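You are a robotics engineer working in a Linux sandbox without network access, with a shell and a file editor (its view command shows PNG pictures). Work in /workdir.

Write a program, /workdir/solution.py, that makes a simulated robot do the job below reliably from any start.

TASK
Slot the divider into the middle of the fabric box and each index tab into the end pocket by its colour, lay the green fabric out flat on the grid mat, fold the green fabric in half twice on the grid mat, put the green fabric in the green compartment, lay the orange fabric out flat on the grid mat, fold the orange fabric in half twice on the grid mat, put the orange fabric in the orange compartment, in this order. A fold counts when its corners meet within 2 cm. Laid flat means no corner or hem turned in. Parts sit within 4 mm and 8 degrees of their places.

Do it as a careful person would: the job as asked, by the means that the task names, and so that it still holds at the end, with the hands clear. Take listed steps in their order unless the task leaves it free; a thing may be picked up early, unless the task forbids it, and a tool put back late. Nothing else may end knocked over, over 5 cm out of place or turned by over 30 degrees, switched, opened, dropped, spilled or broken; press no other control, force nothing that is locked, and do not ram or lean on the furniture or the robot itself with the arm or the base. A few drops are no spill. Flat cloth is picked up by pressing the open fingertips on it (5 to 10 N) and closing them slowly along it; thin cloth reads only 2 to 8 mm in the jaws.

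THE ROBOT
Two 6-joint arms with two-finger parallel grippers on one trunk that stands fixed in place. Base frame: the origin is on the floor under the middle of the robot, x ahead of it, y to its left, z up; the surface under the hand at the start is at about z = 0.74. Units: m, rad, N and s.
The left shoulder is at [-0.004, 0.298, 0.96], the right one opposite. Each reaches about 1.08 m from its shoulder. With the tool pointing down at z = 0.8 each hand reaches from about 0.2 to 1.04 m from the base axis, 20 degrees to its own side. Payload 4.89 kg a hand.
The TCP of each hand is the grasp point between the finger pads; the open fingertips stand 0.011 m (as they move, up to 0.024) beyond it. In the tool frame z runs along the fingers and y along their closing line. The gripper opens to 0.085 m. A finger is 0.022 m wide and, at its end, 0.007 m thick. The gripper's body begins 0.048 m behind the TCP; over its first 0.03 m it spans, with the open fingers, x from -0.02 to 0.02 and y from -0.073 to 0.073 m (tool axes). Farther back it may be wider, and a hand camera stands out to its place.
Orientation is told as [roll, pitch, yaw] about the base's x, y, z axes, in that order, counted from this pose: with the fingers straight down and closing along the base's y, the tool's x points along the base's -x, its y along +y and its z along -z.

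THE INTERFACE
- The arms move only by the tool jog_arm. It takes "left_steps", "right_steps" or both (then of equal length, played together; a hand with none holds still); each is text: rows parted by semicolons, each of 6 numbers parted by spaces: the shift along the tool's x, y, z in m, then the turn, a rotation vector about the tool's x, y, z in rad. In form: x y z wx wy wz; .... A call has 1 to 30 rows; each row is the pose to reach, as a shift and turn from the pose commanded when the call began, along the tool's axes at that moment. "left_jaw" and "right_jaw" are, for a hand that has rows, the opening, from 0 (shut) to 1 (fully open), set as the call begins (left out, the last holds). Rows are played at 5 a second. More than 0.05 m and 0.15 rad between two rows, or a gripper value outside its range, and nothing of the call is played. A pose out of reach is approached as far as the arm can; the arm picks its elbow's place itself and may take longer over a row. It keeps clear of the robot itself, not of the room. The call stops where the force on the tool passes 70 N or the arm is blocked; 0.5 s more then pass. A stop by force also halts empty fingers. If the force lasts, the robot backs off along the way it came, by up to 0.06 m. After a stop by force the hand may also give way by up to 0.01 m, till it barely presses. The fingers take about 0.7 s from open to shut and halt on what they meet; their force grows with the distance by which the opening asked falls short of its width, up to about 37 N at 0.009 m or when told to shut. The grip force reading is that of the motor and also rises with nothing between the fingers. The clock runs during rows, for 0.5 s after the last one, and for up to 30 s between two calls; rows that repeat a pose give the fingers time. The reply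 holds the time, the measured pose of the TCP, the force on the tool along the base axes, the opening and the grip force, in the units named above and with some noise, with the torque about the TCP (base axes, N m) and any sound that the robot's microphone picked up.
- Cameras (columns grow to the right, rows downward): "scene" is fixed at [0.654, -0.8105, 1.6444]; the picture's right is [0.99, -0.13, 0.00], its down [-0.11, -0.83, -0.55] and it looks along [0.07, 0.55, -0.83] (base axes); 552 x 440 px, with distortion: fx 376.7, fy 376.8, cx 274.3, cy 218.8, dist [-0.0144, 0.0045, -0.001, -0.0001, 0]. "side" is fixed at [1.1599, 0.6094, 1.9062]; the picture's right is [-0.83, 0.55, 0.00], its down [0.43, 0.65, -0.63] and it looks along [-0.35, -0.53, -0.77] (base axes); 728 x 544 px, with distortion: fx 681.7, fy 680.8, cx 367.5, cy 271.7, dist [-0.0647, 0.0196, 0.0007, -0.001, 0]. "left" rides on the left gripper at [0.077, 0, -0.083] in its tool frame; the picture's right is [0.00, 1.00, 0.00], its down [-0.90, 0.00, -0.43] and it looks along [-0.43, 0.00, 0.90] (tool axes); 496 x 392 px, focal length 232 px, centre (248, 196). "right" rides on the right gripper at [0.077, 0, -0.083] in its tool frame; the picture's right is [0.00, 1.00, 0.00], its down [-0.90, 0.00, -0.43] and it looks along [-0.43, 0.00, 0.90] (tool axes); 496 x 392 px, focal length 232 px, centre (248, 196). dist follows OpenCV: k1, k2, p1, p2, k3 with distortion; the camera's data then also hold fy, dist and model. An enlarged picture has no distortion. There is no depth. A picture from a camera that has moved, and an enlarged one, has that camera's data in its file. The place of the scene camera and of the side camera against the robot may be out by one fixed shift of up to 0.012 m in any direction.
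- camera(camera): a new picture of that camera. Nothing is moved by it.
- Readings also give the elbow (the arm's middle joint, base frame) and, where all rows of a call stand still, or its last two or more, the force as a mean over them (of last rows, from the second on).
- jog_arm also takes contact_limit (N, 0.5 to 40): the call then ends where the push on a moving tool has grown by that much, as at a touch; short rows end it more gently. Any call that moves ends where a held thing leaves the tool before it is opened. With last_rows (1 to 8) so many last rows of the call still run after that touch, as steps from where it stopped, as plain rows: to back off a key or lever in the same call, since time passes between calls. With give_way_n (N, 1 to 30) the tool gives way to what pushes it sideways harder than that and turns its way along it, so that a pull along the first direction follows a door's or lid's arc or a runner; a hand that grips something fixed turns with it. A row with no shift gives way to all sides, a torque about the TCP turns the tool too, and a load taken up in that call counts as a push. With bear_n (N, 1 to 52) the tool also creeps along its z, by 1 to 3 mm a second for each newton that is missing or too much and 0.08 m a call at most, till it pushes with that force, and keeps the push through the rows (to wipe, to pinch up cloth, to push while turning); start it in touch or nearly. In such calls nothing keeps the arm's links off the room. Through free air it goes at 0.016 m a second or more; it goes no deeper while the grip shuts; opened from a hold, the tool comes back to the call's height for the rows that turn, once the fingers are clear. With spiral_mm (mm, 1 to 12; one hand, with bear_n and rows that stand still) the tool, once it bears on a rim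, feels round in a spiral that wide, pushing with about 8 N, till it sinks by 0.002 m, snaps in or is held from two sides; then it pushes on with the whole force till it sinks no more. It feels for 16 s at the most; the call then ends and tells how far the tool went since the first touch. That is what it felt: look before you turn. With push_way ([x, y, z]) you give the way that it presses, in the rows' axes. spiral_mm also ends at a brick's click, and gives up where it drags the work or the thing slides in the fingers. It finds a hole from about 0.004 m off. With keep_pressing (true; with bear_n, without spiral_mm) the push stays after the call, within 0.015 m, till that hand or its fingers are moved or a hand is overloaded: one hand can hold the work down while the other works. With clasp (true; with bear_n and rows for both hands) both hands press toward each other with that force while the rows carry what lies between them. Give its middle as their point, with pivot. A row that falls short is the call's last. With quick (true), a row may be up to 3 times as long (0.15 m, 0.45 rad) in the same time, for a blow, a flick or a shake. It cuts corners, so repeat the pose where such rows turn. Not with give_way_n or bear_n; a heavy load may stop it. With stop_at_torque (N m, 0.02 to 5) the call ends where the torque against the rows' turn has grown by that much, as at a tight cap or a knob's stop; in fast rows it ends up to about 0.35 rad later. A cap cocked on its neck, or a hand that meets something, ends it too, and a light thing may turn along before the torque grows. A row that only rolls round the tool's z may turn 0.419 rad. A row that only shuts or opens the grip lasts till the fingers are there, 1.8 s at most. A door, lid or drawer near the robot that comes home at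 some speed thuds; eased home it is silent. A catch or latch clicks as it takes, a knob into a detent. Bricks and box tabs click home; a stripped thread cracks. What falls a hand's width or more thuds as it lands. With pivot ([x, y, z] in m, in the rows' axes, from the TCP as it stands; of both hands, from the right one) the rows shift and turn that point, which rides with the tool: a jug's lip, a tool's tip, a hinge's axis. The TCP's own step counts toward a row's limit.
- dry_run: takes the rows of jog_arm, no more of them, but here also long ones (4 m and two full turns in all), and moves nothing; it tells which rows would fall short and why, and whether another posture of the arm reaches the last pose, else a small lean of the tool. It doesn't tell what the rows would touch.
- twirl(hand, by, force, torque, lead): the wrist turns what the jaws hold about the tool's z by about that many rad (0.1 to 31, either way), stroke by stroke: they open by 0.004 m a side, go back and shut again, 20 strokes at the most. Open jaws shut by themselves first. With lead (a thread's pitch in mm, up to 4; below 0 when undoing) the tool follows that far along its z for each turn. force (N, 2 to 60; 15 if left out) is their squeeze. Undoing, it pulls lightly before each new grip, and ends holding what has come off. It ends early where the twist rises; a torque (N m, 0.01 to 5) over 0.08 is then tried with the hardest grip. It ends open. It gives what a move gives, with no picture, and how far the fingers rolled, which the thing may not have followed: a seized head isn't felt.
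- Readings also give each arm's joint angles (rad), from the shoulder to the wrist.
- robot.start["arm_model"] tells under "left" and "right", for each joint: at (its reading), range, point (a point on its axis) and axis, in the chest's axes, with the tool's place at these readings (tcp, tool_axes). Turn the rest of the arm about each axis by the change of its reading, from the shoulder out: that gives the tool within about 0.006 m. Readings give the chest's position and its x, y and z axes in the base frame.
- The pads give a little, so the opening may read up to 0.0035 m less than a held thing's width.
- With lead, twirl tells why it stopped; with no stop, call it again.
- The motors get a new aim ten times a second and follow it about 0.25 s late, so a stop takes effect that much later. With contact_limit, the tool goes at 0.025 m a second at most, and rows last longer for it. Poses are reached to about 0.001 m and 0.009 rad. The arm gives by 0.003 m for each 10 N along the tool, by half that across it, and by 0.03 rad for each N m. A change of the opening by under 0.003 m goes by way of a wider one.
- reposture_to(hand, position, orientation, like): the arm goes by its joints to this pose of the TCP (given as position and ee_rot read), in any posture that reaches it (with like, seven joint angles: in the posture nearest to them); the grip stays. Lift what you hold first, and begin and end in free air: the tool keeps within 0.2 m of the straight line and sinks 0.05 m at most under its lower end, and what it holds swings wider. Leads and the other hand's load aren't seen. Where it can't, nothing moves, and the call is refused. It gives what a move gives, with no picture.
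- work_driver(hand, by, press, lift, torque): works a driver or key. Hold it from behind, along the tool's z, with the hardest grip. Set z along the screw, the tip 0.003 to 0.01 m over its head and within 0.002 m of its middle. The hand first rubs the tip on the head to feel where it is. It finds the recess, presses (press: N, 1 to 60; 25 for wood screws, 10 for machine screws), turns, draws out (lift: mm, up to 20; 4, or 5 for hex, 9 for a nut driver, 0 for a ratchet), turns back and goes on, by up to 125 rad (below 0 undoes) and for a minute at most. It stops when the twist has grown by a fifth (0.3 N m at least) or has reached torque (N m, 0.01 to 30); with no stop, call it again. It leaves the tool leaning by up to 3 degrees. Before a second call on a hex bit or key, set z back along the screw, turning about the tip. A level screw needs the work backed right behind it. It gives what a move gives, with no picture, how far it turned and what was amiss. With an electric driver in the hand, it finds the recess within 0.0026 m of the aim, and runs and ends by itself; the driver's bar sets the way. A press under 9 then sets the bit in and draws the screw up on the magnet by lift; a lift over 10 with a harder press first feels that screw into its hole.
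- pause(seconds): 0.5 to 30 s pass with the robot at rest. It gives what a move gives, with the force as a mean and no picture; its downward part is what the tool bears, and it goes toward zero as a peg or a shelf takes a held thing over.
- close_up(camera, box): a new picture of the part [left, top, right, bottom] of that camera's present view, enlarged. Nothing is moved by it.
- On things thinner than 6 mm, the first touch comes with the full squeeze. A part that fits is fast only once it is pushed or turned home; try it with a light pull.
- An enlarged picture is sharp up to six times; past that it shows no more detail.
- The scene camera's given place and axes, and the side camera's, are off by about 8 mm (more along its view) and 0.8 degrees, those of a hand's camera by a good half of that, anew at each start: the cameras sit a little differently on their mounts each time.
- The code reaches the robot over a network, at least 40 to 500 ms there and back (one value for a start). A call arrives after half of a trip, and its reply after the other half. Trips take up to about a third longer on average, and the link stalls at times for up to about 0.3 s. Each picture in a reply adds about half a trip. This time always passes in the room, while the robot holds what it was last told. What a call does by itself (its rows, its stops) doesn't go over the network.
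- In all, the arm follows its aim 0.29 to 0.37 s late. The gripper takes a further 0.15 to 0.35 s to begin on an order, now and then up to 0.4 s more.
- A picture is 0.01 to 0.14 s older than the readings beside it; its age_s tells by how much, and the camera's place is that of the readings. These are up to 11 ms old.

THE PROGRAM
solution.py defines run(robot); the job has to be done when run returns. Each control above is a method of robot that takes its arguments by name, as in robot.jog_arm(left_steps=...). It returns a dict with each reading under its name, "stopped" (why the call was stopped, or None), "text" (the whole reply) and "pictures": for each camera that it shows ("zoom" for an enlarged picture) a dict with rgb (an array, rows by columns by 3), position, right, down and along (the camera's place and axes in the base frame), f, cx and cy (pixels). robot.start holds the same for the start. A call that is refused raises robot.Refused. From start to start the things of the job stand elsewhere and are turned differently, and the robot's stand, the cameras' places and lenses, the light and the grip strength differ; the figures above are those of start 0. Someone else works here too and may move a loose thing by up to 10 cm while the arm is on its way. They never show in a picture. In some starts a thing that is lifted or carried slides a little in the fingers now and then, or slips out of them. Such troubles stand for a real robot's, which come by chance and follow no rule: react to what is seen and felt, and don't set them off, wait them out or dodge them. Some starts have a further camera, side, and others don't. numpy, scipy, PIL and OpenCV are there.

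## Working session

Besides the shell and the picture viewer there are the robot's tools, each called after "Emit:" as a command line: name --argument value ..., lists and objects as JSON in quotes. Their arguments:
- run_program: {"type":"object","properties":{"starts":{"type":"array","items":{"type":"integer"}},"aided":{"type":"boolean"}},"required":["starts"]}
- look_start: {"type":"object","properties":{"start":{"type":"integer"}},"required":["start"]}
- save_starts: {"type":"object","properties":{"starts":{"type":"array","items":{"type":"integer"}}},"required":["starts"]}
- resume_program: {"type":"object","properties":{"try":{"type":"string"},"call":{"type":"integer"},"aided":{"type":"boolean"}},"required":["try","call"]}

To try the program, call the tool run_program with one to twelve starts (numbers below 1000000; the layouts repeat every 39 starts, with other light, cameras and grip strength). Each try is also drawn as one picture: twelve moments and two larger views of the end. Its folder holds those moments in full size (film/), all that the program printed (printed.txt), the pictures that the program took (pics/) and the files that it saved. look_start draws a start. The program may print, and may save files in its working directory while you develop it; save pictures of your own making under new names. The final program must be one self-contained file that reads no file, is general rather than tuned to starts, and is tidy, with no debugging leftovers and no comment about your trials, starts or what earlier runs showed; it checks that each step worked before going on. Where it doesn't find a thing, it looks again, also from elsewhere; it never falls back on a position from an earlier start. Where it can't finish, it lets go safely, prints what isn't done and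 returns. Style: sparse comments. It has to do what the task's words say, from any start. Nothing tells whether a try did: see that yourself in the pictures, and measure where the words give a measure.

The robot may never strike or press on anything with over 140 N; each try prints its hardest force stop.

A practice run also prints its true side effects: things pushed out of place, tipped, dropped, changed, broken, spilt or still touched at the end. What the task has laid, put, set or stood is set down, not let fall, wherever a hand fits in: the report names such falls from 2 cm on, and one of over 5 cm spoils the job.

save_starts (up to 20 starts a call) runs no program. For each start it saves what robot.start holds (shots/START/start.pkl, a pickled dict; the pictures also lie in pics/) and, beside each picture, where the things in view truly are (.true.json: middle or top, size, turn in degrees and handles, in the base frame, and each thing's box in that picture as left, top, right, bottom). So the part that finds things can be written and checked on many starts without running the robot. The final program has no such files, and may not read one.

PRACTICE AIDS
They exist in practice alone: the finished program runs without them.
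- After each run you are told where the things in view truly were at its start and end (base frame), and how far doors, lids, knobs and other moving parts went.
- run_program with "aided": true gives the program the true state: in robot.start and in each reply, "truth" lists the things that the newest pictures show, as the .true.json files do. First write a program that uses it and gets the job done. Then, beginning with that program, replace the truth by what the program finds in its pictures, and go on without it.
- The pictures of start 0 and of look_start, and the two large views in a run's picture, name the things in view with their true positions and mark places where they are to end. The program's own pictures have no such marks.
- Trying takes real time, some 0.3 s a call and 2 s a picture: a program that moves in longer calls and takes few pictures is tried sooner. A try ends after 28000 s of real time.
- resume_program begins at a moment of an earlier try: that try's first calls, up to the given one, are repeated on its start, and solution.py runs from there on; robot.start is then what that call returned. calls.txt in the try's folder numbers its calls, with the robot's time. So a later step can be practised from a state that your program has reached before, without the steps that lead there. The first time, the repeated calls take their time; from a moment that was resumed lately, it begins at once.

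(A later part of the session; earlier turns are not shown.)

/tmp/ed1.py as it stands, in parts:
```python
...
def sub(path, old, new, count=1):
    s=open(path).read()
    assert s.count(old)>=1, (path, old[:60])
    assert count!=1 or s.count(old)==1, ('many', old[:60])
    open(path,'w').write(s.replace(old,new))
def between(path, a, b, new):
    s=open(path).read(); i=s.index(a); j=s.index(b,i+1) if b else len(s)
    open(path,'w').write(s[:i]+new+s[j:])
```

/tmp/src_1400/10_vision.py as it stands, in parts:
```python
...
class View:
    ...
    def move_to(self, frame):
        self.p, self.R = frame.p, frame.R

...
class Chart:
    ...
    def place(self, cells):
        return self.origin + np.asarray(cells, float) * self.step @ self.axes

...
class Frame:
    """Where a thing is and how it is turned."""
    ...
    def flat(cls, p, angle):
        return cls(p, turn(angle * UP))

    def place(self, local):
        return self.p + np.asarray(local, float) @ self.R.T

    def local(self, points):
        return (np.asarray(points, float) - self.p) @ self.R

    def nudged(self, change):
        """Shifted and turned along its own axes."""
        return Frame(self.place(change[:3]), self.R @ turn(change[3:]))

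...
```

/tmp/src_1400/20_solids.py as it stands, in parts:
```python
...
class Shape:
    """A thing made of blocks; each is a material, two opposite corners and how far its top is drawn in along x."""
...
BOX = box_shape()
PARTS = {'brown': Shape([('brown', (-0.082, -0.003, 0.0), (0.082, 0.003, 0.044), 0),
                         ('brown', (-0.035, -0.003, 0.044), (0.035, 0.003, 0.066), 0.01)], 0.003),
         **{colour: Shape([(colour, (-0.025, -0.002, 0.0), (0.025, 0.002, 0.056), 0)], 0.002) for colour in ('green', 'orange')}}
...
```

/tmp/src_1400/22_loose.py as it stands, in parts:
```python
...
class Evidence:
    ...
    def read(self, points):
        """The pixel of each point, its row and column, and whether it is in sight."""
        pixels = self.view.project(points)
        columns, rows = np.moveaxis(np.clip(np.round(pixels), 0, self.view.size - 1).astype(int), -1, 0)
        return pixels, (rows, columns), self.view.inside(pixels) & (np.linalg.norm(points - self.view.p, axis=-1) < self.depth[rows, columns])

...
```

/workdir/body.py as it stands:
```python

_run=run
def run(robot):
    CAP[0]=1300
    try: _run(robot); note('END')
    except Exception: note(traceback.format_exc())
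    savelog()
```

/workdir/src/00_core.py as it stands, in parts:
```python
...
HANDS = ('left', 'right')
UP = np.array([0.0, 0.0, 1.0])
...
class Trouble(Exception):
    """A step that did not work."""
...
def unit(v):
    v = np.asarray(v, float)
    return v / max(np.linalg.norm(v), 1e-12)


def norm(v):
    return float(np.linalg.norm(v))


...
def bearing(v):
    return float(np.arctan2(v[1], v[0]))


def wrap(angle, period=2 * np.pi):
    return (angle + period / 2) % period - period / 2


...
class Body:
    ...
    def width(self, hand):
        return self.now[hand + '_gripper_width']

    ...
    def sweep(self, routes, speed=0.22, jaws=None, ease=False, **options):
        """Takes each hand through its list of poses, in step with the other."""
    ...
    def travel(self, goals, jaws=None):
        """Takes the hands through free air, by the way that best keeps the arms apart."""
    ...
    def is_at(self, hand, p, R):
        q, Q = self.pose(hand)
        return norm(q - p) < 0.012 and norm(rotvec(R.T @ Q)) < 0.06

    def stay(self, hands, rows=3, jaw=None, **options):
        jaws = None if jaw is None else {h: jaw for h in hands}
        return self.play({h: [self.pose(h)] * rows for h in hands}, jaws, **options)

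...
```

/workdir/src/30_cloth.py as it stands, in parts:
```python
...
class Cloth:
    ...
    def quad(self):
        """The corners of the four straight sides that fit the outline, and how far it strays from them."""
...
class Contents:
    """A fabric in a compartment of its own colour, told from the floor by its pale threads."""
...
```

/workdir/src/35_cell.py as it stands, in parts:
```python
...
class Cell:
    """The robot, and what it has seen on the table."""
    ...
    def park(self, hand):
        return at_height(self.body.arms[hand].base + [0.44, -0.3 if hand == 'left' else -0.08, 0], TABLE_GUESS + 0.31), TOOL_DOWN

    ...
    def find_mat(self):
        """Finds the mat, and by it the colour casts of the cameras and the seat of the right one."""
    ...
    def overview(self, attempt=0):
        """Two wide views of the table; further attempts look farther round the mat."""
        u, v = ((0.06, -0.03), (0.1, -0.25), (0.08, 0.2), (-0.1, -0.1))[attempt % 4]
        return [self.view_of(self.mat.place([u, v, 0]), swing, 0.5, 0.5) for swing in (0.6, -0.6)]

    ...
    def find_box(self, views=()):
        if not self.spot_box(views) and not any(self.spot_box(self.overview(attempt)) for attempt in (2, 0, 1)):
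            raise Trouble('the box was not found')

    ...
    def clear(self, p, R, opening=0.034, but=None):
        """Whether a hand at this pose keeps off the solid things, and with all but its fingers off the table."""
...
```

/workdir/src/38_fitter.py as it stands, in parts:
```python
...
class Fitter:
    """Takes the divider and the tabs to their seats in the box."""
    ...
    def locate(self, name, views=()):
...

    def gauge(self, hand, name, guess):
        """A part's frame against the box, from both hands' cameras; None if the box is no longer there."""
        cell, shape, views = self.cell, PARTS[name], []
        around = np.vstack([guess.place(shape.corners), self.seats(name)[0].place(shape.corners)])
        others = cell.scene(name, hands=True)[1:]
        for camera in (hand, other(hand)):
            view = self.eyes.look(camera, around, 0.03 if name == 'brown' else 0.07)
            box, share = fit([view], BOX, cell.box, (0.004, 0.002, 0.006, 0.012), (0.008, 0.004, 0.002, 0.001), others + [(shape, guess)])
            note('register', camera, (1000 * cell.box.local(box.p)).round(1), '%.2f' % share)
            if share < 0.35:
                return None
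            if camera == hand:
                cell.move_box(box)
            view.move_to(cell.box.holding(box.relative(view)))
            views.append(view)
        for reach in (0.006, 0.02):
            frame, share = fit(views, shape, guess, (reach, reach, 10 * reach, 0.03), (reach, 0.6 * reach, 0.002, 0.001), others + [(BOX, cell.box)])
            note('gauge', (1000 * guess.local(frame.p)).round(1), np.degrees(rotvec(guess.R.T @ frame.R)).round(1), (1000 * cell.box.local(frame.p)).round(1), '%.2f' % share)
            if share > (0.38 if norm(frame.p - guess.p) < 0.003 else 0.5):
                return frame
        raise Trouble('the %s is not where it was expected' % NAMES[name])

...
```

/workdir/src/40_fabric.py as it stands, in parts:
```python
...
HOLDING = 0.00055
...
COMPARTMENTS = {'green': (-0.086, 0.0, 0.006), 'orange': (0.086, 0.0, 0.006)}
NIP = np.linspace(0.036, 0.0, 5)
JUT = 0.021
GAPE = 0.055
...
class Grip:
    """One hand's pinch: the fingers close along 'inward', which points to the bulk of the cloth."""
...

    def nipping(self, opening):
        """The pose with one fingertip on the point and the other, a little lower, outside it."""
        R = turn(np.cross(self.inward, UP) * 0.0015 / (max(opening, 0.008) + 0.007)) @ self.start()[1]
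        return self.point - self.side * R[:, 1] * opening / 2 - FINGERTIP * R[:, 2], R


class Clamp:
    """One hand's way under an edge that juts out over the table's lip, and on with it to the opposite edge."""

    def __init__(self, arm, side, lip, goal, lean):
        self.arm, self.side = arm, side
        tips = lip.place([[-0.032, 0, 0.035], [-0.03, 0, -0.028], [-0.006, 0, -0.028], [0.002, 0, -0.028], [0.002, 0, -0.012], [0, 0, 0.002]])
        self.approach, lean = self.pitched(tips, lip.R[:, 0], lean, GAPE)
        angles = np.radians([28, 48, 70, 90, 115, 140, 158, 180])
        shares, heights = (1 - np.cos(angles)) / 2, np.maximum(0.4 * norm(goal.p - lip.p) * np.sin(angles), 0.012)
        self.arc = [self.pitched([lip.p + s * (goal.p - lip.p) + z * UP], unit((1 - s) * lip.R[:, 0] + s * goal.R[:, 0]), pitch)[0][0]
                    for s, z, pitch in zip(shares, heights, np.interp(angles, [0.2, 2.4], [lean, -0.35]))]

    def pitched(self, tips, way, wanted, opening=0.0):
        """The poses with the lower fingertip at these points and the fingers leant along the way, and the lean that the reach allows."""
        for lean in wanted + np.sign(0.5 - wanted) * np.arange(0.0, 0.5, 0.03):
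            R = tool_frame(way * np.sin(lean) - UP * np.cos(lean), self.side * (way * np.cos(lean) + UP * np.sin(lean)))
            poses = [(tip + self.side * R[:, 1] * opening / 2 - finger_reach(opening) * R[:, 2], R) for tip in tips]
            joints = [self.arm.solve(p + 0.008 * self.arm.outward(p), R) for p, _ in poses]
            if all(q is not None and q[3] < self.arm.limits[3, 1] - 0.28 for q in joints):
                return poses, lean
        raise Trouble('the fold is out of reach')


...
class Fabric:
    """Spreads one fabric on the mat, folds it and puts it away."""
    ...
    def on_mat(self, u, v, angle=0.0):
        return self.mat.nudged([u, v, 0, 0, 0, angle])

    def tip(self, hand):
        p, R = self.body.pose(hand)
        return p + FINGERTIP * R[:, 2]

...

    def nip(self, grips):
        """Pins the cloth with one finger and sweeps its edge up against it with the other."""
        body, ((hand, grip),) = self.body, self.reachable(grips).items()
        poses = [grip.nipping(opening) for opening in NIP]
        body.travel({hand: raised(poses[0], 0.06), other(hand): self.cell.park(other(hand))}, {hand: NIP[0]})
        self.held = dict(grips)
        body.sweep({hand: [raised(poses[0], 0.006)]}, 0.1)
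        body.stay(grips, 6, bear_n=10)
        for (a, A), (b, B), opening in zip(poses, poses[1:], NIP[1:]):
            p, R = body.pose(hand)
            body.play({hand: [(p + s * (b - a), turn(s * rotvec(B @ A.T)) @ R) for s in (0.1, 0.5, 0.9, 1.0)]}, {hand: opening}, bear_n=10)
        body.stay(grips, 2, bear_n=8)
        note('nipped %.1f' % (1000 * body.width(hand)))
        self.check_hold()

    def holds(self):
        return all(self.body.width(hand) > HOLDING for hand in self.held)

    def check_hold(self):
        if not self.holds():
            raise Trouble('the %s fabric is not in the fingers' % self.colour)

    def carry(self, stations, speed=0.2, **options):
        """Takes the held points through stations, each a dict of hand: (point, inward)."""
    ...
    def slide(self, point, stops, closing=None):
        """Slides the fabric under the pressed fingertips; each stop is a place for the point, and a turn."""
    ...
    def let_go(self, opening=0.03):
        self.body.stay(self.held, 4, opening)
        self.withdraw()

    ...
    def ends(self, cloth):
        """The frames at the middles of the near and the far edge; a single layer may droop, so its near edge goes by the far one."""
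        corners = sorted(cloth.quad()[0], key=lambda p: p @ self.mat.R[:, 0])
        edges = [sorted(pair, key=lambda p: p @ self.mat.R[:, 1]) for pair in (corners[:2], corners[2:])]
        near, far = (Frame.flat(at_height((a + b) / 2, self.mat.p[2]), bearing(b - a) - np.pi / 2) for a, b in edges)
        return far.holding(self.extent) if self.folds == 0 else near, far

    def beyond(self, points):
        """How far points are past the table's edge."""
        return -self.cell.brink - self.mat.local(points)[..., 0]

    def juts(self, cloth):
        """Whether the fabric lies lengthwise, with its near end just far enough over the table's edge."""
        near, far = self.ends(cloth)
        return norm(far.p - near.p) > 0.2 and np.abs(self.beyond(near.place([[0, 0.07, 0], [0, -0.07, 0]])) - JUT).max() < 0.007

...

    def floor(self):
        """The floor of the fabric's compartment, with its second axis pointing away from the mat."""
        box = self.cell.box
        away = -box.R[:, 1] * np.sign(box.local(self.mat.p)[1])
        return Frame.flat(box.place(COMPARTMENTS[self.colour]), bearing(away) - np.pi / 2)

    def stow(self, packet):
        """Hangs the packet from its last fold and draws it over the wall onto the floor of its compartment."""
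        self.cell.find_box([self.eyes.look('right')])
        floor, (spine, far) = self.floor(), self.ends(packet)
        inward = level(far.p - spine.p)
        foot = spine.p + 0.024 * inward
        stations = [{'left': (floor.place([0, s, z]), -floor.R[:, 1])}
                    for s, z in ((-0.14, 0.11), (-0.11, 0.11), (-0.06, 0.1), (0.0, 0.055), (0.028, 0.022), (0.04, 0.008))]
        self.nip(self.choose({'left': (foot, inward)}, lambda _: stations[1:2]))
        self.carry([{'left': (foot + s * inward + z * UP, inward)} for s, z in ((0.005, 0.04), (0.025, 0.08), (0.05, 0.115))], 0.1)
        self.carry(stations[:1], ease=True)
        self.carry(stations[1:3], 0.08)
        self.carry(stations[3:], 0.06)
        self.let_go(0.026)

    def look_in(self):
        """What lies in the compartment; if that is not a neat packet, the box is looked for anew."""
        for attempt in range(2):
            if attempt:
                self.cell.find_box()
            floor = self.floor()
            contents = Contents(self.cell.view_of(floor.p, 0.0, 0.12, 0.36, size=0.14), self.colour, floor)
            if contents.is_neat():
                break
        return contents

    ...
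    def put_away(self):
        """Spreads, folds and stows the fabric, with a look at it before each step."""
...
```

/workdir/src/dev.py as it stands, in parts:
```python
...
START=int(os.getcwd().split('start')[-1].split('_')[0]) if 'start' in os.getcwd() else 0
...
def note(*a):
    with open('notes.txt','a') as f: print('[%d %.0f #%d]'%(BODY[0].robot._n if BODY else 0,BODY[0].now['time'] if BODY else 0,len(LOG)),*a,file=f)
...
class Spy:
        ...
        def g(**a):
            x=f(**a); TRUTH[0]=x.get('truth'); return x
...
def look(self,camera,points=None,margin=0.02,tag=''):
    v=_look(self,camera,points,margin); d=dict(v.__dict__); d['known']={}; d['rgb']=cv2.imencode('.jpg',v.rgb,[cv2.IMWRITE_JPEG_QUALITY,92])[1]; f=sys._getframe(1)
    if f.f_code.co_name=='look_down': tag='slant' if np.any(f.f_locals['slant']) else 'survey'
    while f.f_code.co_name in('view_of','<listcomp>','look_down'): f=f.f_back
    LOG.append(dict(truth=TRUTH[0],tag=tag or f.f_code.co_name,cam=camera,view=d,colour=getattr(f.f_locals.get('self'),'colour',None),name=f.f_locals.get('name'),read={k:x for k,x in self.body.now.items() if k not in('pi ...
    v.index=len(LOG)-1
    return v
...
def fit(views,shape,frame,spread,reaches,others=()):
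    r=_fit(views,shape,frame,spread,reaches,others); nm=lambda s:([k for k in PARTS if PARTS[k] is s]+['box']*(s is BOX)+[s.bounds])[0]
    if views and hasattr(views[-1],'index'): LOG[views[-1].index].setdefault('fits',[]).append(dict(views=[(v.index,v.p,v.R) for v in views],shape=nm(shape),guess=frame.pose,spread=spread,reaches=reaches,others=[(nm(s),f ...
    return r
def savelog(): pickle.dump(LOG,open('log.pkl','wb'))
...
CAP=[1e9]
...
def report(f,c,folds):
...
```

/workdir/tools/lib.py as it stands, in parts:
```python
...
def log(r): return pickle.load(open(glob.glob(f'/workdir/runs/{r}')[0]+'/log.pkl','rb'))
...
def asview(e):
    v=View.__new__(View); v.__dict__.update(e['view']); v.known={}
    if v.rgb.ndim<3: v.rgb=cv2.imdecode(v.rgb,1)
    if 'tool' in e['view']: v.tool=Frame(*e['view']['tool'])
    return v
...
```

```bash
cd /workdir; sed -n '/^def calibrate/,/^def table_edge/p' src/10_vision.py; cat tools/regauge.py; cat > tools/t_reg.py <<'E'
from lib import *
import time
def shp(s):
    if isinstance(s,str): return BOX if s=='box' else PARTS[s]
    return Shape([('wood',a,b,0) for a,b in s],1.0)
opts=[((0.004,0.002,0.006,0.012),(0.008,0.004,0.002,0.001)),((0.008,0.006,0.012,0.015),(0.016,0.008,0.004,0.002,0.001)),((0.008,0.006,0.008,0.012),(0.02,0.012,0.007,0.004,0.002,0.001)),((0.012,0.01,0.006,0.008),(0.016,0.01,0.006,0.003,0.0015,0.001))]
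for n in sys.argv[1:]:
    L=log('031_start'+n)
    for i,e in enumerate(L):
        if e['tag']=='gauge' and e['cam']=='left' and (n!='201' or i<24 or i%6==4):
            f=e['fits'][0]; v=asview(e); v.move_to(Frame(*f['views'][0][1:])); g=Frame(*f['guess']); o=[(shp(s),Frame(*p)) for s,p in f['others']]
            out=[]
            for sp,re in opts:
                t=time.time(); b,s=fit([v],BOX,g,sp,re,o); out.append('%5.1f %5.1f %5.1f  %.2f'%(*(1000*g.local(b.p)),s))
            print(n,'%3d'%i,' | '.join(out),'%.2fs'%(time.time()-t))
E
cd tools; python t_reg.py 201 208 210 204 200
```

```text
def calibrate(views, mat):
    """Fits the mat's place and a hand camera's seat to the mat's edges in several of its views."""
    points, tangents, normals = rectangle(*(MAT / 2), 0.008)
    given = [Frame(view.p, view.R) for view in views]
    spread = np.r_[0.05, 0.05, 0.2, [0.006] * 3, [0.012] * 3]

    def seat(x):
        for view, frame in zip(views, given):
            view.move_to(frame.nudged(x[3:]))
        return mat.nudged(np.r_[x[:2], 0, 0, 0, x[2]])

    def misses(x):
        placed = seat(x).place(points)
        return np.concatenate([((view.project(placed[keep]) - found) * across).sum(1) for view, (keep, found, across) in zip(views, edges)])

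    x = np.zeros(len(spread))
    tones = [(view.tones(), np.sqrt(view.rgb[..., 0].astype(np.float32))) for view in views]
    for reach in (24, 12, 6, 3, 2):
        now, edges = seat(x), []
        for view, ((red, blue, _), image) in zip(views, tones):
            found, across, steep = find_edges(view, image, now.place(points), tangents @ now.R.T, reach, normals @ now.R.T)
            inner, outer = found - 6 * across, found + 5 * across
            keep = (steep > 0.1) & (sample(blue - red, inner) > 0.2) & (np.abs(sample(blue - red, outer)) < 0.15)
            edges.append((keep, found[keep], across[keep]))
        x = least_squares(lambda x: np.r_[misses(x), 0.7 * x / spread], x, x_scale=spread, loss='soft_l1', f_scale=reach / 5, max_nfev=12).x
    if len(misses(x)) < 150 or np.median(np.abs(misses(x))) > 0.8:
        raise Trouble('the views of the mat do not agree')
    return seat(x), x[3:]


def table_edge(views, mat):
from fits import *
def regauge(lg,i,verbose=True):
    a,b=lg[i-1],lg[i]; fa,fb,fp=a['fits'][0],b['fits'][0],b['fits'][1]
    oth=lambda f:[(shp(n),Frame(*po)) for n,po in f['others']]
    va,vb=asview(a),asview(b); name=fp['shape']; guess=Frame(*fp['guess'])
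    box,s1=fit([va],BOX,Frame(*fa['guess']),fa['spread'],fa['reaches'],oth(fa))
    b2,s2=fit([vb],BOX,box,fb['spread'],fb['reaches'],oth(fb))
    vb.move_to(box.holding(b2.relative(vb)))
    others=oth(fp)[:-1]+[(BOX,box)]
    fr,s3=fit([va,vb],PARTS[name],guess,fp['spread'],fp['reaches'],others)
    ob=Frame(*fa['got']); old=Frame(*fp['got'])
    if verbose: print(i,name,'old %.2f %.2f %.2f'%(fa['share'],fb['share'],fp['share']),(1000*ob.local(old.p)).round(1),'new %.2f %.2f %.2f'%(s1,s2,s3),(1000*box.local(fr.p)).round(1),np.degrees(rotvec(guess.R.T@fr.R)).round(1),'box',(1000*BOXT.local(box.p)).round(1))
    return dict(views=[(i-1,va.p,va.R),(i,vb.p,vb.R)],shape=name,guess=guess.pose,got=fr.pose,share=s3,others=fp['others'][:-1]+[('box',box.pose)]),dict(fa,got=box.pose,share=s1),dict(fb,got=b2.pose,share=s2)
BOXT=Frame.flat([.805,.0555,.74],np.radians(-9))
if __name__=='__main__':
    for d in sorted(glob.glob('/workdir/runs/%s_start*'%sys.argv[1])):
        print(d); lg=log(os.path.basename(d))
        for i,e in enumerate(lg):
            if e['tag']=='gauge' and len(e.get('fits',[]))>1: regauge(lg,i)
201  11   1.0   3.3   5.1  0.47 |   7.2   3.5   7.4  0.74 |   7.1   3.5   7.4  0.74 |   7.1   3.5   7.5  0.74 0.15s
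201  13  -1.9   4.2  -0.5  0.39 |   6.9   3.8   7.2  0.76 |   6.8   3.8   7.2  0.76 |   6.8   3.8   7.2  0.77 0.15s
201  15   0.1   3.3   4.3  0.39 |   7.3   3.5   7.0  0.80 |   7.3   3.5   7.1  0.80 |   7.2   3.5   7.1  0.79 0.16s
201  17  -1.6   4.1  -0.7  0.39 |   7.2   3.8   7.1  0.80 |   7.2   3.8   7.1  0.80 |   7.2   3.8   7.1  0.80 0.16s
201  19   1.2   4.0   0.0  0.29 |   7.1   4.1   7.8  0.80 |   7.1   4.1   7.8  0.79 |   7.1   4.1   7.8  0.77 0.16s
201  21   0.4   3.4   4.2  0.46 |   7.2   3.8   6.9  0.85 |   7.1   3.8   6.9  0.86 |   7.2   3.8   6.9  0.85 0.15s
201  23  -2.0   3.3  -0.7  0.48 |   7.4   3.5   7.1  0.88 |   7.3   3.5   7.1  0.88 |   7.3   3.5   7.2  0.89 0.15s
201  76  -1.4  -4.9   4.5  0.31 |   7.3  -2.2   9.2  0.78 |   7.3  -2.6   7.6  0.78 |   7.0  -1.6  10.7  0.87 0.16s
208  14  -5.9  -6.2  -4.3  0.52 |  -4.1  -7.8  -6.3  0.80 |  -3.9  -7.9  -6.5  0.80 |  -3.7  -8.0  -6.7  0.81 0.15s
208  16  -7.4  -4.8  -2.9  0.42 |  -4.1  -7.7  -6.5  0.78 |  -4.0  -7.8  -6.6  0.79 |  -3.8  -7.8  -6.8  0.81 0.15s
208  18  -4.2  -7.5  -6.2  0.85 |  -4.0  -7.5  -6.4  0.86 |  -3.9  -7.6  -6.6  0.87 |  -3.7  -7.6  -6.8  0.87 0.15s
208  20  -4.0  -8.5  -6.5  0.85 |  -4.0  -8.5  -6.6  0.84 |  -3.8  -8.6  -6.8  0.84 |  -3.6  -8.7  -7.0  0.84 0.15s
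208  22  -6.3  -5.3  -4.9  0.58 |  -4.0  -7.8  -7.4  0.81 |  -3.5  -8.0  -7.8  0.78 |  -2.9  -8.2  -8.4  0.79 0.15s
208  25  -0.1  -1.5  -1.0  0.29 |  -8.8  -4.6  -7.1  0.75 |  -8.7  -4.8  -7.3  0.75 |  -8.3  -5.4  -8.1  0.63 0.15s
208  28   0.5  -2.5  -5.3  0.52 |  -8.4  -4.1  -6.8  0.77 |  -8.4  -4.2  -6.8  0.76 |  -8.3  -4.3  -6.9  0.76 0.15s
208  30   2.7  -1.0  -2.2  0.34 |  -9.0  -3.9  -7.8  0.80 |  -8.9  -4.0  -7.9  0.76 |  -8.8  -4.1  -8.0  0.74 0.15s
208  32   1.3  -1.7  -5.5  0.46 |  -8.4  -4.1  -7.2  0.89 |  -8.3  -4.2  -7.3  0.84 |  -8.2  -4.3  -7.4  0.85 0.14s
208  35  -8.0   0.1  -4.7  0.66 |  -7.9  -0.0  -4.4  0.68 |  -7.7  -0.4  -5.5  0.65 |  -7.7  -0.5  -5.6  0.63 0.09s
208  37  -0.3   4.5  -1.2  0.29 |  -8.1  -0.1  -4.2  0.82 |  -7.8  -0.3  -5.5  0.67 |  -7.7  -0.6  -5.7  0.70 0.09s
210  11   5.8  -1.0   3.9  0.58 |   9.2  -0.9   5.0  0.82 |   9.3  -0.9   5.0  0.83 |   9.3  -0.9   5.0  0.83 0.15s
210  13   9.4  -0.4   3.0  0.68 |   9.1  -0.1   3.7  0.84 |   9.7  -0.3   3.1  0.80 |  11.4  -0.4   2.9  0.76 0.16s
210  16   6.8  -3.9   2.3  0.51 |   5.8  -6.7   4.7  0.78 |   5.8  -6.9   5.1  0.76 |   6.4  -8.6   2.8  0.65 0.16s
210  18   6.4  -8.8   2.9  0.75 |   5.5  -6.7   5.6  0.85 |   5.8  -7.2   5.1  0.77 |   6.2  -8.2   3.9  0.77 0.15s
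210  21   7.0  -8.7   2.9  0.67 |   6.6  -8.4   4.4  0.80 |   6.9  -8.6   3.9  0.73 |   7.2  -8.9   3.1  0.69 0.10s
210  23   6.3  -8.8   3.0  0.75 |   6.2  -8.8   4.4  0.88 |   6.3  -8.9   3.6  0.75 |   6.4  -9.1   3.4  0.77 0.10s
204  11   6.4  -5.0  -7.0  0.89 |   6.8  -5.2  -7.4  0.89 |   6.9  -5.2  -7.5  0.89 |   7.0  -5.2  -7.5  0.87 0.14s
204  13   6.1  -5.0  -7.6  0.88 |   6.4  -5.1  -7.9  0.88 |   6.5  -5.2  -8.0  0.87 |   6.8  -5.2  -8.2  0.86 0.16s
204  16  -2.5  -2.3  -5.6  0.61 |  -2.8  -1.5  -6.6  0.70 |  -2.2  -3.4  -7.2  0.67 |  -1.9  -4.0  -7.5  0.61 0.15s
204  18  -2.8  -2.0  -4.4  0.66 |  -2.0  -4.9  -8.5  0.80 |  -1.7  -5.3  -9.0  0.82 |  -1.5  -5.6  -9.1  0.78 0.12s
204  21  -1.8  -5.8  -1.7  0.59 |   0.5  -8.7  -5.4  0.63 |   0.4  -8.5  -5.6  0.63 |   0.5  -8.6  -5.9  0.64 0.09s
204  23  -2.4  -5.5  -1.0  0.68 |  -0.4  -7.8  -4.9  0.79 |  -0.3  -7.8  -5.3  0.78 |  -0.0  -8.0  -5.8  0.70 0.09s
200  11   4.8   3.6  -4.5  0.86 |   5.8   3.0  -5.4  0.87 |   5.8   3.0  -5.4  0.87 |   5.8   3.1  -5.3  0.86 0.14s
200  13   5.3   4.2  -5.3  0.80 |   6.0   3.7  -6.0  0.79 |   6.2   3.6  -6.1  0.77 |   6.4   3.6  -6.3  0.76 0.16s
200  16   4.0   2.6  -3.5  0.62 |   4.1   3.3  -4.5  0.71 |   4.4   2.6  -5.1  0.71 |   4.6   2.0  -5.4  0.66 0.16s
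200  18   4.5   1.3  -4.4  0.68 |   4.6   1.2  -4.6  0.64 |   4.8   0.9  -4.7  0.69 |   4.8   0.7  -4.9  0.67 0.15s
200  21   5.1  -2.1  -3.6  0.56 |   7.0  -4.5  -6.3  0.71 |   7.0  -4.5  -6.5  0.70 |   7.3  -4.7  -7.1  0.69 0.09s
200  23   3.1  -0.9  -0.3  0.59 |   6.7  -4.4  -6.7  0.68 |   6.8  -4.4  -6.9  0.68 |   7.0  -4.6  -7.3  0.65 0.09s
```

```bash
cd /workdir; cp -r src /tmp/src_1550; cat body_fold30.py; cat tools/fakefold.py; sed -n '/^class Body/,$p' src/00_core.py; grep -n "FINGERTIP =\|def finger_reach" -A3 src/00_core.py
```

```text
def watch(self,tag,point,size=.1):
    self.eyes.look('scene',[point],size,tag=tag); LOG[-1]['info']=dict(colour=self.colour,folds=self.folds)
    if tag in('b2','b5') and not self.folds: self.eyes.look('left',tag=tag+'L')
def variant(self,across):
    k=(START+getattr(self,'nv',0))%3; self.nv=getattr(self,'nv',0)+1; note('VARIANT','ABC'[k])
    crease=[-.03,.016-norm(across)/2,0]
    return ((crease,FIRM),([0,0,0],FIRM),(crease,LIGHT))[k]
def chain(robot):
    CAP[0]=330
    cell=Cell(robot); cell.find_mat(); f=Fitter(cell)
    views=cell.overview(); cell.find_box(views); f.locate('brown',views)
    for colour in ('green',): Fabric(cell,colour).put_away()
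    note('ALL DONE')
def run(robot):
    try: chain(robot)
    except TimeUp: note('TIME UP')
    except Exception: note(traceback.format_exc())
    savelog()
import sys,os; sys.path.insert(0,'/workdir/tools')
from fake import *
os.makedirs('/tmp/fk',exist_ok=True); os.chdir('/tmp/fk')
for n in map(int,sys.argv[1:]):
    if os.path.exists('notes.txt'): os.remove('notes.txt')
    G={}; exec(compile(open('/workdir/solution.py').read(),'sol','exec'),G); G['START']=n
    f=Fake(n); f.green=n%2==0; f._n=7; brink=(n%3>0)==f.green
    f.scenes=[(0,0,.1,.121,.121,1),(-.091,.045,.02,.121,.121,1),(-.03,.045,.02,.06,.121,1),(-.091,.04,.02,.121,.06,1),(-.028,.04,0,.061,.061,1)]
    cell=G['Cell'](f); F=G['Frame']; cell.mat=F.flat([.725,-.226,.74],np.radians(-9)); cell.box=F.flat([.805,.055,.74],np.radians(-9)); cell.brink=.19
    for k in G['SEATS']: cell.parts[k]=cell.box.holding(F.flat(G['SEATS'][k],np.pi/2))
    cell.racks={'brown':F.flat([.97,-.267,.746],np.radians(-123))}
    cell.find_box=lambda v=():None
    fab=G['Fabric'](cell,'green' if f.green else 'orange')
    sv=fab.survey
    cnt=iter(range(99))
    def survey(near): f.k=next(cnt); return sv(near)
    fab.survey=survey
    class C:
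        def __init__(s,v,c,fl): s.middle=fl.p; s.sides=np.zeros(2); s.fill=1.
        def is_neat(s): return True
    R=G['Contents']; G['Contents']=lambda *a:(R(*a),C(*a))[1]
    G['CAP'][0]=300
    try: fab.put_away()
    except Exception:
        import traceback; traceback.print_exc()
    print(os.popen("grep -v -E 'closed|pull' notes.txt | cut -c1-150 | head -30").read())
class Body:
    """The robot's readings and moves, in the base frame."""

    def __init__(self, robot):
        self.robot = robot
        self.now = start = robot.start
        self.jaws = {hand: FULL_OPEN for hand in HANDS}
        self.arms = {h: Arm(start['arm_model'][h], start['chest position'], start['chest axes']) for h in HANDS}

    def pose(self, hand):
        R = Rotation.from_euler('xyz', self.now[hand + '_ee_rot']).as_matrix() @ TOOL_DOWN
        return np.array(self.now[hand + '_position']), R

    def width(self, hand):
        return self.now[hand + '_gripper_width']

    def force(self, hand):
        return np.array(self.now[hand + '_wrist_force'])

    def rows(self, hand, path):
        """Poses as the text of a jog, with no step longer than a row may be."""
        p0, R0 = p, R = self.pose(hand)
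        rows = []
        for q, Q in path:
            shift, swing = q - p, rotvec(R.T @ Q)
            p, R = p + shift / max(norm(shift) / 0.049, 1), R @ turn(swing / max(norm(swing) / 0.148, 1))
            rows.append(' '.join('%.5f' % v for v in np.r_[R0.T @ (p - p0), rotvec(R0.T @ R)]))
        return ';'.join(rows)

    def play(self, paths, jaws=None, **options):
        """Plays a list of poses for each hand; returns why it was stopped, if it was."""
        first, length = 0, max(len(path) for path in paths.values())
        paths = {hand: path + path[-1:] * (length - len(path)) for hand, path in paths.items()}
        while first < length:
            for hand, path in paths.items():
                options[hand + '_steps'] = self.rows(hand, path[first:first + 30])
                if jaws and hand in jaws:
                    self.jaws[hand] = jaws[hand]
                    options[hand + '_jaw'] = float(np.clip(jaws[hand] / FULL_OPEN, 0, 1))
            try:
                self.now = self.robot.jog_arm(**options)
            except self.robot.Refused as refusal:
                raise Trouble(str(refusal)) from refusal
            stopped = self.now['stopped']
            if stopped and 'left the tool' in stopped and all(self.jaws[hand] for hand in paths):
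                first += max(1, int(np.argmin([sum(norm(path[i][0] - self.pose(hand)[0]) for hand, path in paths.items())
                                               for i in range(first, min(first + 30, length))])))
            elif stopped:
                return stopped
            else:
                first += 30
        return None

    def leg(self, hand, start, goal):
        """A straight line between poses, as a function of 0..1; a large turn goes the wrist's way."""
        (p0, R0), (p, R), arm = start, goal, self.arms[hand]
        w = rotvec(R0.T @ R)
        first, last = (arm.solve(p0, R0, spare=-0.1), arm.solve(p, R)) if norm(w) > 0.5 else (None, None)
        if first is None or last is None:
            return lambda s: (p0 + s * (p - p0), R0 @ turn(s * w))
        return lambda s: (p0 + s * (p - p0), arm.forward(first + s * (last - first))[1])

    def sweep(self, routes, speed=0.22, jaws=None, ease=False, **options):
        """Takes each hand through its list of poses, in step with the other."""
        legs, lengths = [], []
        here = {hand: self.pose(hand) for hand in routes}
        for i in range(max(len(route) for route in routes.values())):
            goals = {hand: route[min(i, len(route) - 1)] for hand, route in routes.items()}
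            legs.append({hand: self.leg(hand, here[hand], goals[hand]) for hand in routes})
            here, rows = goals, 0.01
            for leg in legs[-1].values():
                poses = [leg(s) for s in np.linspace(0, 1, 7)]
                for (p, R), (q, Q) in zip(poses, poses[1:]):
                    rows = max(rows, 6 * norm(q - p) / (0.2 * speed), 6 * norm(rotvec(R.T @ Q)) / 0.135)
            lengths.append(rows if ease else np.ceil(rows))
        ends = np.r_[0, np.cumsum(lengths)]
        times = ends[-1] * eased(int(np.ceil(1.5 * ends[-1]))) if ease else np.arange(1, ends[-1] + 1)
        index = np.clip(np.searchsorted(ends, times) - 1, 0, len(legs) - 1)
        paths = {hand: [legs[i][hand]((t - ends[i]) / lengths[i]) for i, t in zip(index, times)] for hand in routes}
        return self.play(paths, jaws, **options)

    def move(self, hand, p, R=None, speed=0.22, jaw=None, **options):
        goal = np.asarray(p, float), self.pose(hand)[1] if R is None else R
        return self.sweep({hand: [goal]}, speed, None if jaw is None else {hand: jaw}, **options)

    def travel(self, goals, jaws=None):
        """Takes the hands through free air, by the way that best keeps the arms apart."""
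        here = {hand: self.pose(hand) for hand in HANDS}
        there = {**here, **goals}
        apart = lambda poses: {h: (p + 0.04 * UP - 0.09 * self.arms[h].outward(p), R) if h in goals else (p, R)
                               for h, (p, R) in poses.items()}
        enough, best = min(0.04, self.room(here) - 0.003, self.room(there) - 0.003), (-np.inf, None)
        for way in ([there], [apart(here), there], [apart(there), there], [apart(here), apart(there), there]):
            legs = [{hand: self.leg(hand, a[hand], b[hand]) for hand in HANDS} for a, b in zip([here] + way, way)]
            room = min(self.room({hand: leg[hand](s) for hand in HANDS}) for leg in legs for s in (0.2, 0.4, 0.6, 0.8))
            best = max(best, (room, way), key=lambda option: option[0])
            if room >= enough:
                break
        stopped = self.sweep({hand: [poses[hand] for poses in best[1]] for hand in goals}, jaws=jaws)
        if stopped or not all(self.is_at(hand, *goal) for hand, goal in goals.items()):
            raise Trouble(stopped or 'an arm fell short')

    def is_at(self, hand, p, R):
        q, Q = self.pose(hand)
        return norm(q - p) < 0.012 and norm(rotvec(R.T @ Q)) < 0.06

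    def stay(self, hands, rows=3, jaw=None, **options):
        jaws = None if jaw is None else {h: jaw for h in hands}
        return self.play({h: [self.pose(h)] * rows for h in hands}, jaws, **options)

    def settle(self, hand, p, R):
        """Makes up for what a longer move has missed."""
        for _ in range(3):
            q, Q = self.pose(hand)
            if norm(q - p) < 0.0004 and norm(rotvec(R.T @ Q)) < 0.003:
                return
            self.move(hand, p, R, 0.06)

    def in_reach(self, hand, p, R):
        """The pose leant outward no more than the reach asks."""
        arm = self.arms[hand]
        for lean in np.arange(0.0, 0.8, 0.05):
            Q = turn(lean * np.cross(arm.outward(p), UP)) @ R
            if arm.solve(p + 0.008 * arm.outward(p), Q) is not None:
                return p, Q
        return p, R

    def room(self, poses):
        """The gap between the arms with both hands at these poses; negative if one is out of reach."""
        left, right = (self.arms[hand].balls(*poses[hand]) for hand in HANDS)
        if left is None or right is None:
            return -1.0
        return float((np.linalg.norm(left[:, None, :3] - right[:, :3], axis=2) - left[:, 3:] - right[:, 3]).min())
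17:FINGERTIP = 0.0245
18-
19-
20-class Trouble(Exception):
--
74:def finger_reach(opening):
75-    """How far the fingertips stand beyond the TCP."""
76-    return np.interp(opening, [0.02, 0.036, 0.052], [FINGERTIP, 0.0235, 0.021])
77-
```

```bash
cd /workdir; cat > /tmp/e40.py <<'E'
exec(open('/tmp/ed1.py').read())
F='src/40_fabric.py'
between(F,'class Clamp:','    def pitched(','''class Clamp:
    """One hand's way under an edge that juts out over the table's lip, and on with it."""

    def __init__(self, arm, side, lip, lean):
        self.arm, self.side, self.lip = arm, side, lip
        tips = lip.place([[-0.032, 0, 0.035], [-0.03, 0, -0.028], [-0.006, 0, -0.028], [0.002, 0, -0.028], [0.002, 0, -0.012], [0, 0, 0.002]])
        self.approach, self.lean = self.pitched(tips, lip.R[:, 0], lean, GAPE)

    def arc(self, goal):
        """The poses in which the edge is turned over onto a goal."""
        lip, angles = self.lip, np.radians([28, 48, 70, 90, 115, 140, 158, 180])
        shares, heights = (1 - np.cos(angles)) / 2, np.maximum(0.4 * norm(goal.p - lip.p) * np.sin(angles), 0.012)
        return [self.pitched([lip.p + s * (goal.p - lip.p) + z * UP], unit((1 - s) * lip.R[:, 0] + s * goal.R[:, 0]), pitch)[0][0]
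                for s, z, pitch in zip(shares, heights, np.interp(angles, [0.2, 2.4], [self.lean, -0.35]))]

    def hoist(self):
        """The poses in which the edge is raised till a packet hangs from it."""
        return [self.pitched([self.lip.place([s, 0, z])], self.lip.R[:, 0], share * self.lean)[0][0]
                for s, z, share in ((0.006, 0.035, 0.8), (0.02, 0.07, 0.55), (0.045, 0.1, 0.3), (0.075, 0.125, 0.0))]

''')
between(F,'    def nipping(','class Clamp:','\n')
between(F,'    def nip(self','    def holds(self):','')
sub(F,'NIP = np.linspace(0.036, 0.0, 5)\n','')
between(F,'    def juts(','    def floor(self)','''    def lies_crosswise(self, cloth):
        near, far = self.ends(cloth)
        return self.folds == 1 and norm(far.p - near.p) < 0.2

    def juts(self, cloth):
        """Whether the near end is just far enough over the table's edge where the fingers are to take it."""
        lane = 0.015 if self.folds else 0.07
        lips = self.ends(cloth)[0].place([[0, lane, 0], [0, -lane, 0]])
        return not self.lies_crosswise(cloth) and np.abs(self.beyond(lips) - JUT).max() < 0.007

    def present(self, cloth):
        """Slides the fabric till an end juts out; a strip is swung round by its crease, so that the layers stay together."""
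        (near, far), (ahead, aside, _) = self.ends(cloth), self.mat.R.T
        goal = self.on_mat(-self.cell.brink - JUT, np.clip(self.mat.local(self.cell.box.p)[1] - BOX.high[1] - 0.15, -0.02, 0.045))
        if not self.lies_crosswise(cloth):
            middle = (near.p + far.p) / 2
            return self.slide(middle, [(goal.place(near.local(middle)), wrap(bearing(ahead) - bearing(near.R[:, 0])))])
        corners = cloth.quad()[0]
        across, along = sorted(((corners[k + 1] - corners[k] + corners[k - 2] - corners[k - 1]) / 2 for k in (0, 1)), key=norm)
        along *= np.sign(along @ (ahead - aside))
        end, spot = Frame.flat(corners.mean(0) - along / 2, bearing(along)), np.array([norm(along) / 2 - 0.03, 0.016 - norm(across) / 2, 0])
        swing = 1.025 * wrap(bearing(ahead) - bearing(along))
        stops = [(end.place(spot) - 0.04 * aside, 0.15 * swing), (goal.place(spot) - 0.001 * ahead, swing)]
        return self.slide(end.place(spot), stops, end.R[:, 0])

    def reach_under(self, hand, side, edge):
        """A hand's clamp at a place of the jutting edge; after a failure it takes less and comes in steeper."""
        retry = self.failures % 3
        lip = edge.nudged([self.beyond(edge.p) - 0.006 - 0.002 * retry, 0, 0, 0, 0, 0])
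        return Clamp(self.body.arms[hand], side, lip, 0.9 if retry else 1.2)

    def clamp(self, clamps):
        """Brings a finger of each hand up under the jutting edge and shuts them; backs out if a hand is empty."""
        body = self.body
        stage = lambda *steps: {hand: [clamp.approach[i] for i in steps] for hand, clamp in clamps.items()}
        body.travel({hand: clamps[hand].approach[0] if hand in clamps else self.cell.park(hand) for hand in HANDS}, dict.fromkeys(clamps, GAPE))
        body.sweep(stage(1, 2), 0.08)
        under = all(body.is_at(hand, *clamp.approach[2]) for hand, clamp in clamps.items())
        if under and not body.sweep(stage(3, 4, 5), 0.025, contact_limit=5):
            body.stay(clamps, 5, 0.0)
        note('clamped', under, body.now['stopped'], *['%.1f/%.2f' % (1000 * body.width(hand), clamps[hand].lean) for hand in clamps])
        if not all(HOLDING < body.width(hand) < 0.012 for hand in clamps):
            body.stay(clamps, 4, GAPE)
            body.sweep(stage(2, 1, 0) if under else stage(0), 0.08)
            raise Trouble('the fingers missed the edge of the %s fabric' % self.colour)
        self.held = clamps

    def fold(self, cloth):
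        """Takes the jutting end, a sheet's by both corners, and turns it over onto the far end."""
        (near, far), clamps, arcs = self.ends(cloth), {}, {}
        for hand, side, lane, slack in [('right', -1, 0.0, 0.0)] if self.folds else [('left', 1, 0.09, 0.005), ('right', -1, -0.09, 0.005)]:
            clamps[hand] = self.reach_under(hand, side, near.nudged([0, lane, 0, 0, 0, 0]))
            arcs[hand] = clamps[hand].arc(far.nudged([-near.local(clamps[hand].lip.p)[0] - slack, lane, 0, 0, 0, 0]))
        if not all(self.cell.clear(*pose) for arc in arcs.values() for pose in arc[2:]):
            raise Trouble('something is in the way of the fold')
        self.clamp(clamps)
        self.body.sweep(arcs, 0.07)
        self.let_go(0.044)
        self.folds += 1

''')
between(F,'    def stow(self','    def look_in(','''    def stow(self, packet):
        """Hangs the packet from its last fold and draws it over the wall onto the floor of its compartment."""
        self.cell.find_box([self.eyes.look('right')])
        floor, clamp = self.floor(), self.reach_under('left', -1, self.ends(packet)[0])
        stations = [{'left': (floor.place([0, s, z]), -floor.R[:, 1])}
                    for s, z in ((-0.14, 0.12), (-0.11, 0.12), (-0.055, 0.105), (0.005, 0.058), (0.033, 0.024), (0.045, 0.01))]
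        self.clamp({'left': clamp})
        self.body.sweep({'left': clamp.hoist()}, 0.08)
        watch(self, 'hang')
        self.held = {'left': Grip(clamp.arm, clamp.lip.p, clamp.lip.R[:, 0], clamp.side)}
        self.check_hold()
        self.carry(stations[:1], ease=True)
        watch(self, 'over')
        self.carry(stations[1:3], 0.08)
        self.carry(stations[3:], 0.06)
        watch(self, 'down')
        self.let_go(0.026)

''')
G='src/38_fitter.py'
sub(G,'''            box, share = fit([view], BOX, cell.box, (0.004, 0.002, 0.006, 0.012), (0.008, 0.004, 0.002, 0.001), others + [(shape, guess)])
''','''            box, share = self.register(view, others + [(shape, guess)])
''')
sub(G,'''    def gauge(self, hand, name, guess):''','''    def register(self, view, others):
        """The box's frame as one picture shows it, and how sure that is; it is sought close by and farther round."""
        close = fit([view], BOX, self.cell.box, (0.004, 0.002, 0.006, 0.012), (0.008, 0.004, 0.002, 0.001), others)
        wide = fit([view], BOX, self.cell.box, (0.008, 0.006, 0.012, 0.015), (0.016, 0.008, 0.004, 0.002, 0.001), others)
        return wide if wide[1] > close[1] + 0.04 else close

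    def gauge(self, hand, name, guess):''')
E
python /tmp/e40.py; sed -n 28,48p src/40_fabric.py
cat > body_stow32.py <<'E'
def watch(self,tag):
    note('watch',tag,'%.1f'%(1000*self.body.width('left')))
    self.eyes.look('scene',[self.tip('left')-.04*UP],.1,tag=tag)
def chain(robot):
    CAP[0]=330
    if START%3: COMPARTMENTS['green']=COMPARTMENTS['orange']
    Fabric.is_stowed=lambda s:(report(s,s.look_in(),3),True)[1]
    Contents.is_neat=lambda s:True
    cell=Cell(robot); cell.find_mat(); f=Fitter(cell)
    views=cell.overview(); cell.find_box(views); f.locate('brown',views)
    for colour in ('green',): Fabric(cell,colour).put_away()
    note('ALL DONE')
def run(robot):
    try: chain(robot)
    except TimeUp: note('TIME UP')
    except Exception: note(traceback.format_exc())
    savelog()
E
cp body_stow32.py body.py; sh mk.sh; sed -i 's/(-.028,.04,0,.061,.061,1)\]/(-.028,.04,0,.061,.061,1),(-.15,.045,.03,.061,.061,1)]/' tools/fakefold.py; python tools/fakefold.py 0 3 4; cat tools/fake.py | head -60
```

```text
    def pose(self, point, inward, draw=0.0, spare=1.0):
        """The fingertips at a point, leant out no more than the reach asks; None if that does not help."""
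        out, down = self.arm.outward(point), point[2] < self.table + 0.04
        axis = inward * np.sign(np.cross(out, inward)[2]) if down else np.cross(UP, out)
        for lean in (0.0, 0.08, 0.16, 0.25, 0.35) + (() if down else (0.5, 0.65, 0.8)):
            R = turn(-axis * lean) @ leaning(self.side * inward) @ turn([0.0, self.tilt, 0.0])
            p = point - R @ [-0.009 * np.clip(R[2, 0] / 0.2, -1, 1), 0, FINGERTIP]
            beyond = (0.06 * UP + 0.012 * out if down else 0.025 * out) - draw * inward * (inward @ out < 0)
            q = self.arm.solve(p + spare * beyond, R, any_roll=True)
            if q is not None:
                self.roll += wrap(q[5] - self.roll)
                return p, turn(self.arm.forward(q)[3][5] * (np.clip(self.roll, -2.85, 2.85) - self.roll)) @ R
        return None


class Clamp:
    """One hand's way under an edge that juts out over the table's lip, and on with it."""

    def __init__(self, arm, side, lip, lean):
        self.arm, self.side, self.lip = arm, side, lip
[17 9 #5] cloth 0.0581 [ 6. -4.  1.  2.  1.  2.] FLAT
[28 24 #8] FOLD0 green [ 6. -5.  4.  3.] True [[31, -73], [27, 167], [-213, 162], [-209, -77]]
[32 35 #8] clamped True None 2.0/1.20 2.0/0.99
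[41 50 #11] FOLD1 green [6. 1. 1. 4.] True [[31, -74], [27, 165], [-92, 164], [-87, -77]]
[52 68 #14] FOLD1 green [6. 1. 4. 4.] True [[31, -17], [27, 102], [-212, 96], [-210, -21]]
[56 79 #14] clamped True None 2.0/1.20
[65 94 #17] FOLD2 green [ 2. -0.  1.  4.] True [[33, -20], [31, 100], [-89, 101], [-89, -20]]
[70 104 #18] clamped True None 2.0/1.20
[71 107 #18] watch hang 2.0
[73 112 #19] watch over 2.0
[76 117 #20] watch down 2.0
[81 124 #22] STOWED green None None [0. 0.] 1.00 True

[17 9 #5] cloth 0.0581 [ 6. -5.  1.  1.  1.  2.] FLAT
[28 24 #8] FOLD0 orange [ 6. -5.  4.  3.] True [[31, -73], [27, 167], [-213, 162], [-209, -77]]
[32 35 #8] clamped True None 2.0/1.20 2.0/0.99
[41 50 #11] FOLD1 orange [6. 1. 1. 4.] True [[31, -73], [27, 165], [-92, 164], [-87, -77]]
[52 69 #14] FOLD1 orange [5. 1. 4. 3.] True [[30, -17], [28, 102], [-212, 96], [-210, -21]]
[56 79 #14] clamped True None 2.0/1.20
[65 94 #17] FOLD2 orange [ 2. -1.  2.  4.] True [[32, -20], [33, 100], [-88, 100], [-88, -20]]
[70 105 #18] clamped True None 2.0/1.20
[71 108 #18] watch hang 2.0
[73 112 #19] watch over 2.0
[76 118 #20] watch down 2.0
[81 124 #22] STOWED orange None None [0. 0.] 1.00 True

[17 9 #5] cloth 0.0581 [ 5. -5.  1.  3.  2.  2.] FLAT
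[28 24 #8] FOLD0 green [ 6. -5.  3.  3.] True [[31, -73], [26, 167], [-213, 162], [-208, -77]]
[32 35 #8] clamped True None 2.0/1.20 2.0/0.99
[41 50 #11] FOLD1 green [6. 1. 1. 4.] True [[32, -74], [26, 166], [-92, 164], [-87, -76]]
[52 69 #14] FOLD1 green [6. 1. 3. 3.] True [[30, -17], [28, 102], [-213, 96], [-209, -21]]
[56 79 #14] clamped True None 2.0/1.20
[65 94 #17] FOLD2 green [ 3. -1.  1.  3.] True [[31, -20], [33, 100], [-89, 100], [-88, -21]]
[70 105 #18] clamped True None 2.0/1.20
[71 108 #18] watch hang 2.0
[73 112 #19] watch over 2.0
[76 118 #20] watch down 2.0
[81 124 #22] STOWED green None None [0. 0.] 1.00 True

"""Kinematics-only stand-in, to catch plain coding errors before a real try."""
from lib import *
class Fake:
    class Refused(Exception): pass
    def __init__(s,n=0):
        s.start=start(n); s.r=dict(s.start); s._n=0; s.b=Body(s); s.mount=Eyes(s.b).mounts; s.scenes=[]; s.k=0; s.minroom=1
    def jog_arm(s,**k):
        s._n+=1; s.r=dict(s.r); n=0; s.b.now=s.r; allp={h:[s.b.pose(h)] for h in HANDS}
        for h in HANDS:
            if h+'_steps' not in k: continue
            rows=np.array([r.split() for r in k[h+'_steps'].split(';')],float); n=len(rows); assert n<=30
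            s.b.now=s.r; p,R=s.b.pose(h); last=(p,R); lq=np.array(s.b.now[h+'_joint angles'])[[0,1,3,4,5,6]]
            for r in rows:
                P,Q=p+R@r[:3],R@turn(r[3:]); m=3 if k.get('quick') else 1
                assert norm(P-last[0])<=.05*m and norm(rotvec(last[1].T@Q))<=.15*m,(h,'step',norm(P-last[0]),norm(rotvec(last[1].T@Q)))
                q=s.b.arms[h].solve(P,Q,spare=0.0)
                if q is None: print('  UNREACHABLE',s._n,h,P)
                else:
                    if np.abs(q-lq)[:5].max()>.8: print('  JUMP',s._n,h,lq,q)
                    lq=q; pts=s.b.arms[h].forward(q)[2]
                    if (pts[3:,2]+(pts[3:,0]<.45)).min()<.87: print('  LOW WRIST',s._n,h,pts[3:].round(2).tolist())
                last=(P,Q); allp[h].append(last)
            s.r[h+'_position']=[round(float(x),5) for x in P]; s.r[h+'_ee_rot']=[round(float(x),5) for x in Rotation.from_matrix(Q@TOOL_DOWN).as_euler('xyz')]; s.r[h+'_joint angles']=list(np.insert(lq,2,0))
            if h+'_jaw' in k:
                if k[h+'_jaw']>0 and s.r[h+'_gripper_width']<.003: s.pending=True
                s.r[h+'_gripper_width']=max(k[h+'_jaw']*.085,.002)
        rm=[s.b.room({h:allp[h][min(i,len(allp[h])-1)] for h in HANDS}) for i in range(0,n+1,2)]; rm=[x for x in rm if x>-1]
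        if rm and min(rm)<0.015: print('  ROOM',s._n,round(min(rm),3))
        if getattr(s,'pending',0): s.k+=1; s.pending=False
        s.r['time']+=n/5+.8; return s.r
    def pause(s,seconds): s._n+=1; s.r['time']+=seconds+.5; return s.r
    def camera(s,camera): return s.close_up(camera,None)
    def close_up(s,camera,box):
        s._n+=1; pic=dict(s.start['pictures'][camera]); s.b.now=s.r
        if camera in HANDS:
            F=Frame(*s.b.pose(camera)).holding(s.mount[camera]); pic.update(position=F.p,right=F.R[:,0],down=F.R[:,1],along=F.R[:,2])
        v=View(pic); px=np.stack(np.meshgrid(np.arange(v.size[0]),np.arange(v.size[1])),-1); M=Frame.flat([.725,-.226,.74],np.radians(-9))
        l=M.local(v.on_plane(px,.74)); im=np.full(pic['rgb'].shape,150,np.uint8)
        im[(np.abs(l[...,0])<.16)&(np.abs(l[...,1])<.175)]=(70,105,150)
        if s.scenes and s._n>6:
            u,w,a,hu,hv,cut=s.scenes[min(s.k+(camera=='left' and s.r['right_gripper_width']<.003),len(s.scenes)-1)]; c=Frame.flat([u,w,0],a).local(l)
            m=(np.abs(c[...,0])<hu)&(np.abs(c[...,1])<hv)&(c[...,0]+c[...,1]>-cut)
            im[m]=(70,120,70) if s.green else (170,95,55); im[m&((c[...,0]+hu)%.018>.009)&((c[...,0]+hu)%.018<.014)&(c[...,0]<hu-.008)]=150
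        pic['rgb']=cv2.GaussianBlur(im,(0,0),.6); return dict(pictures={camera:pic})
```

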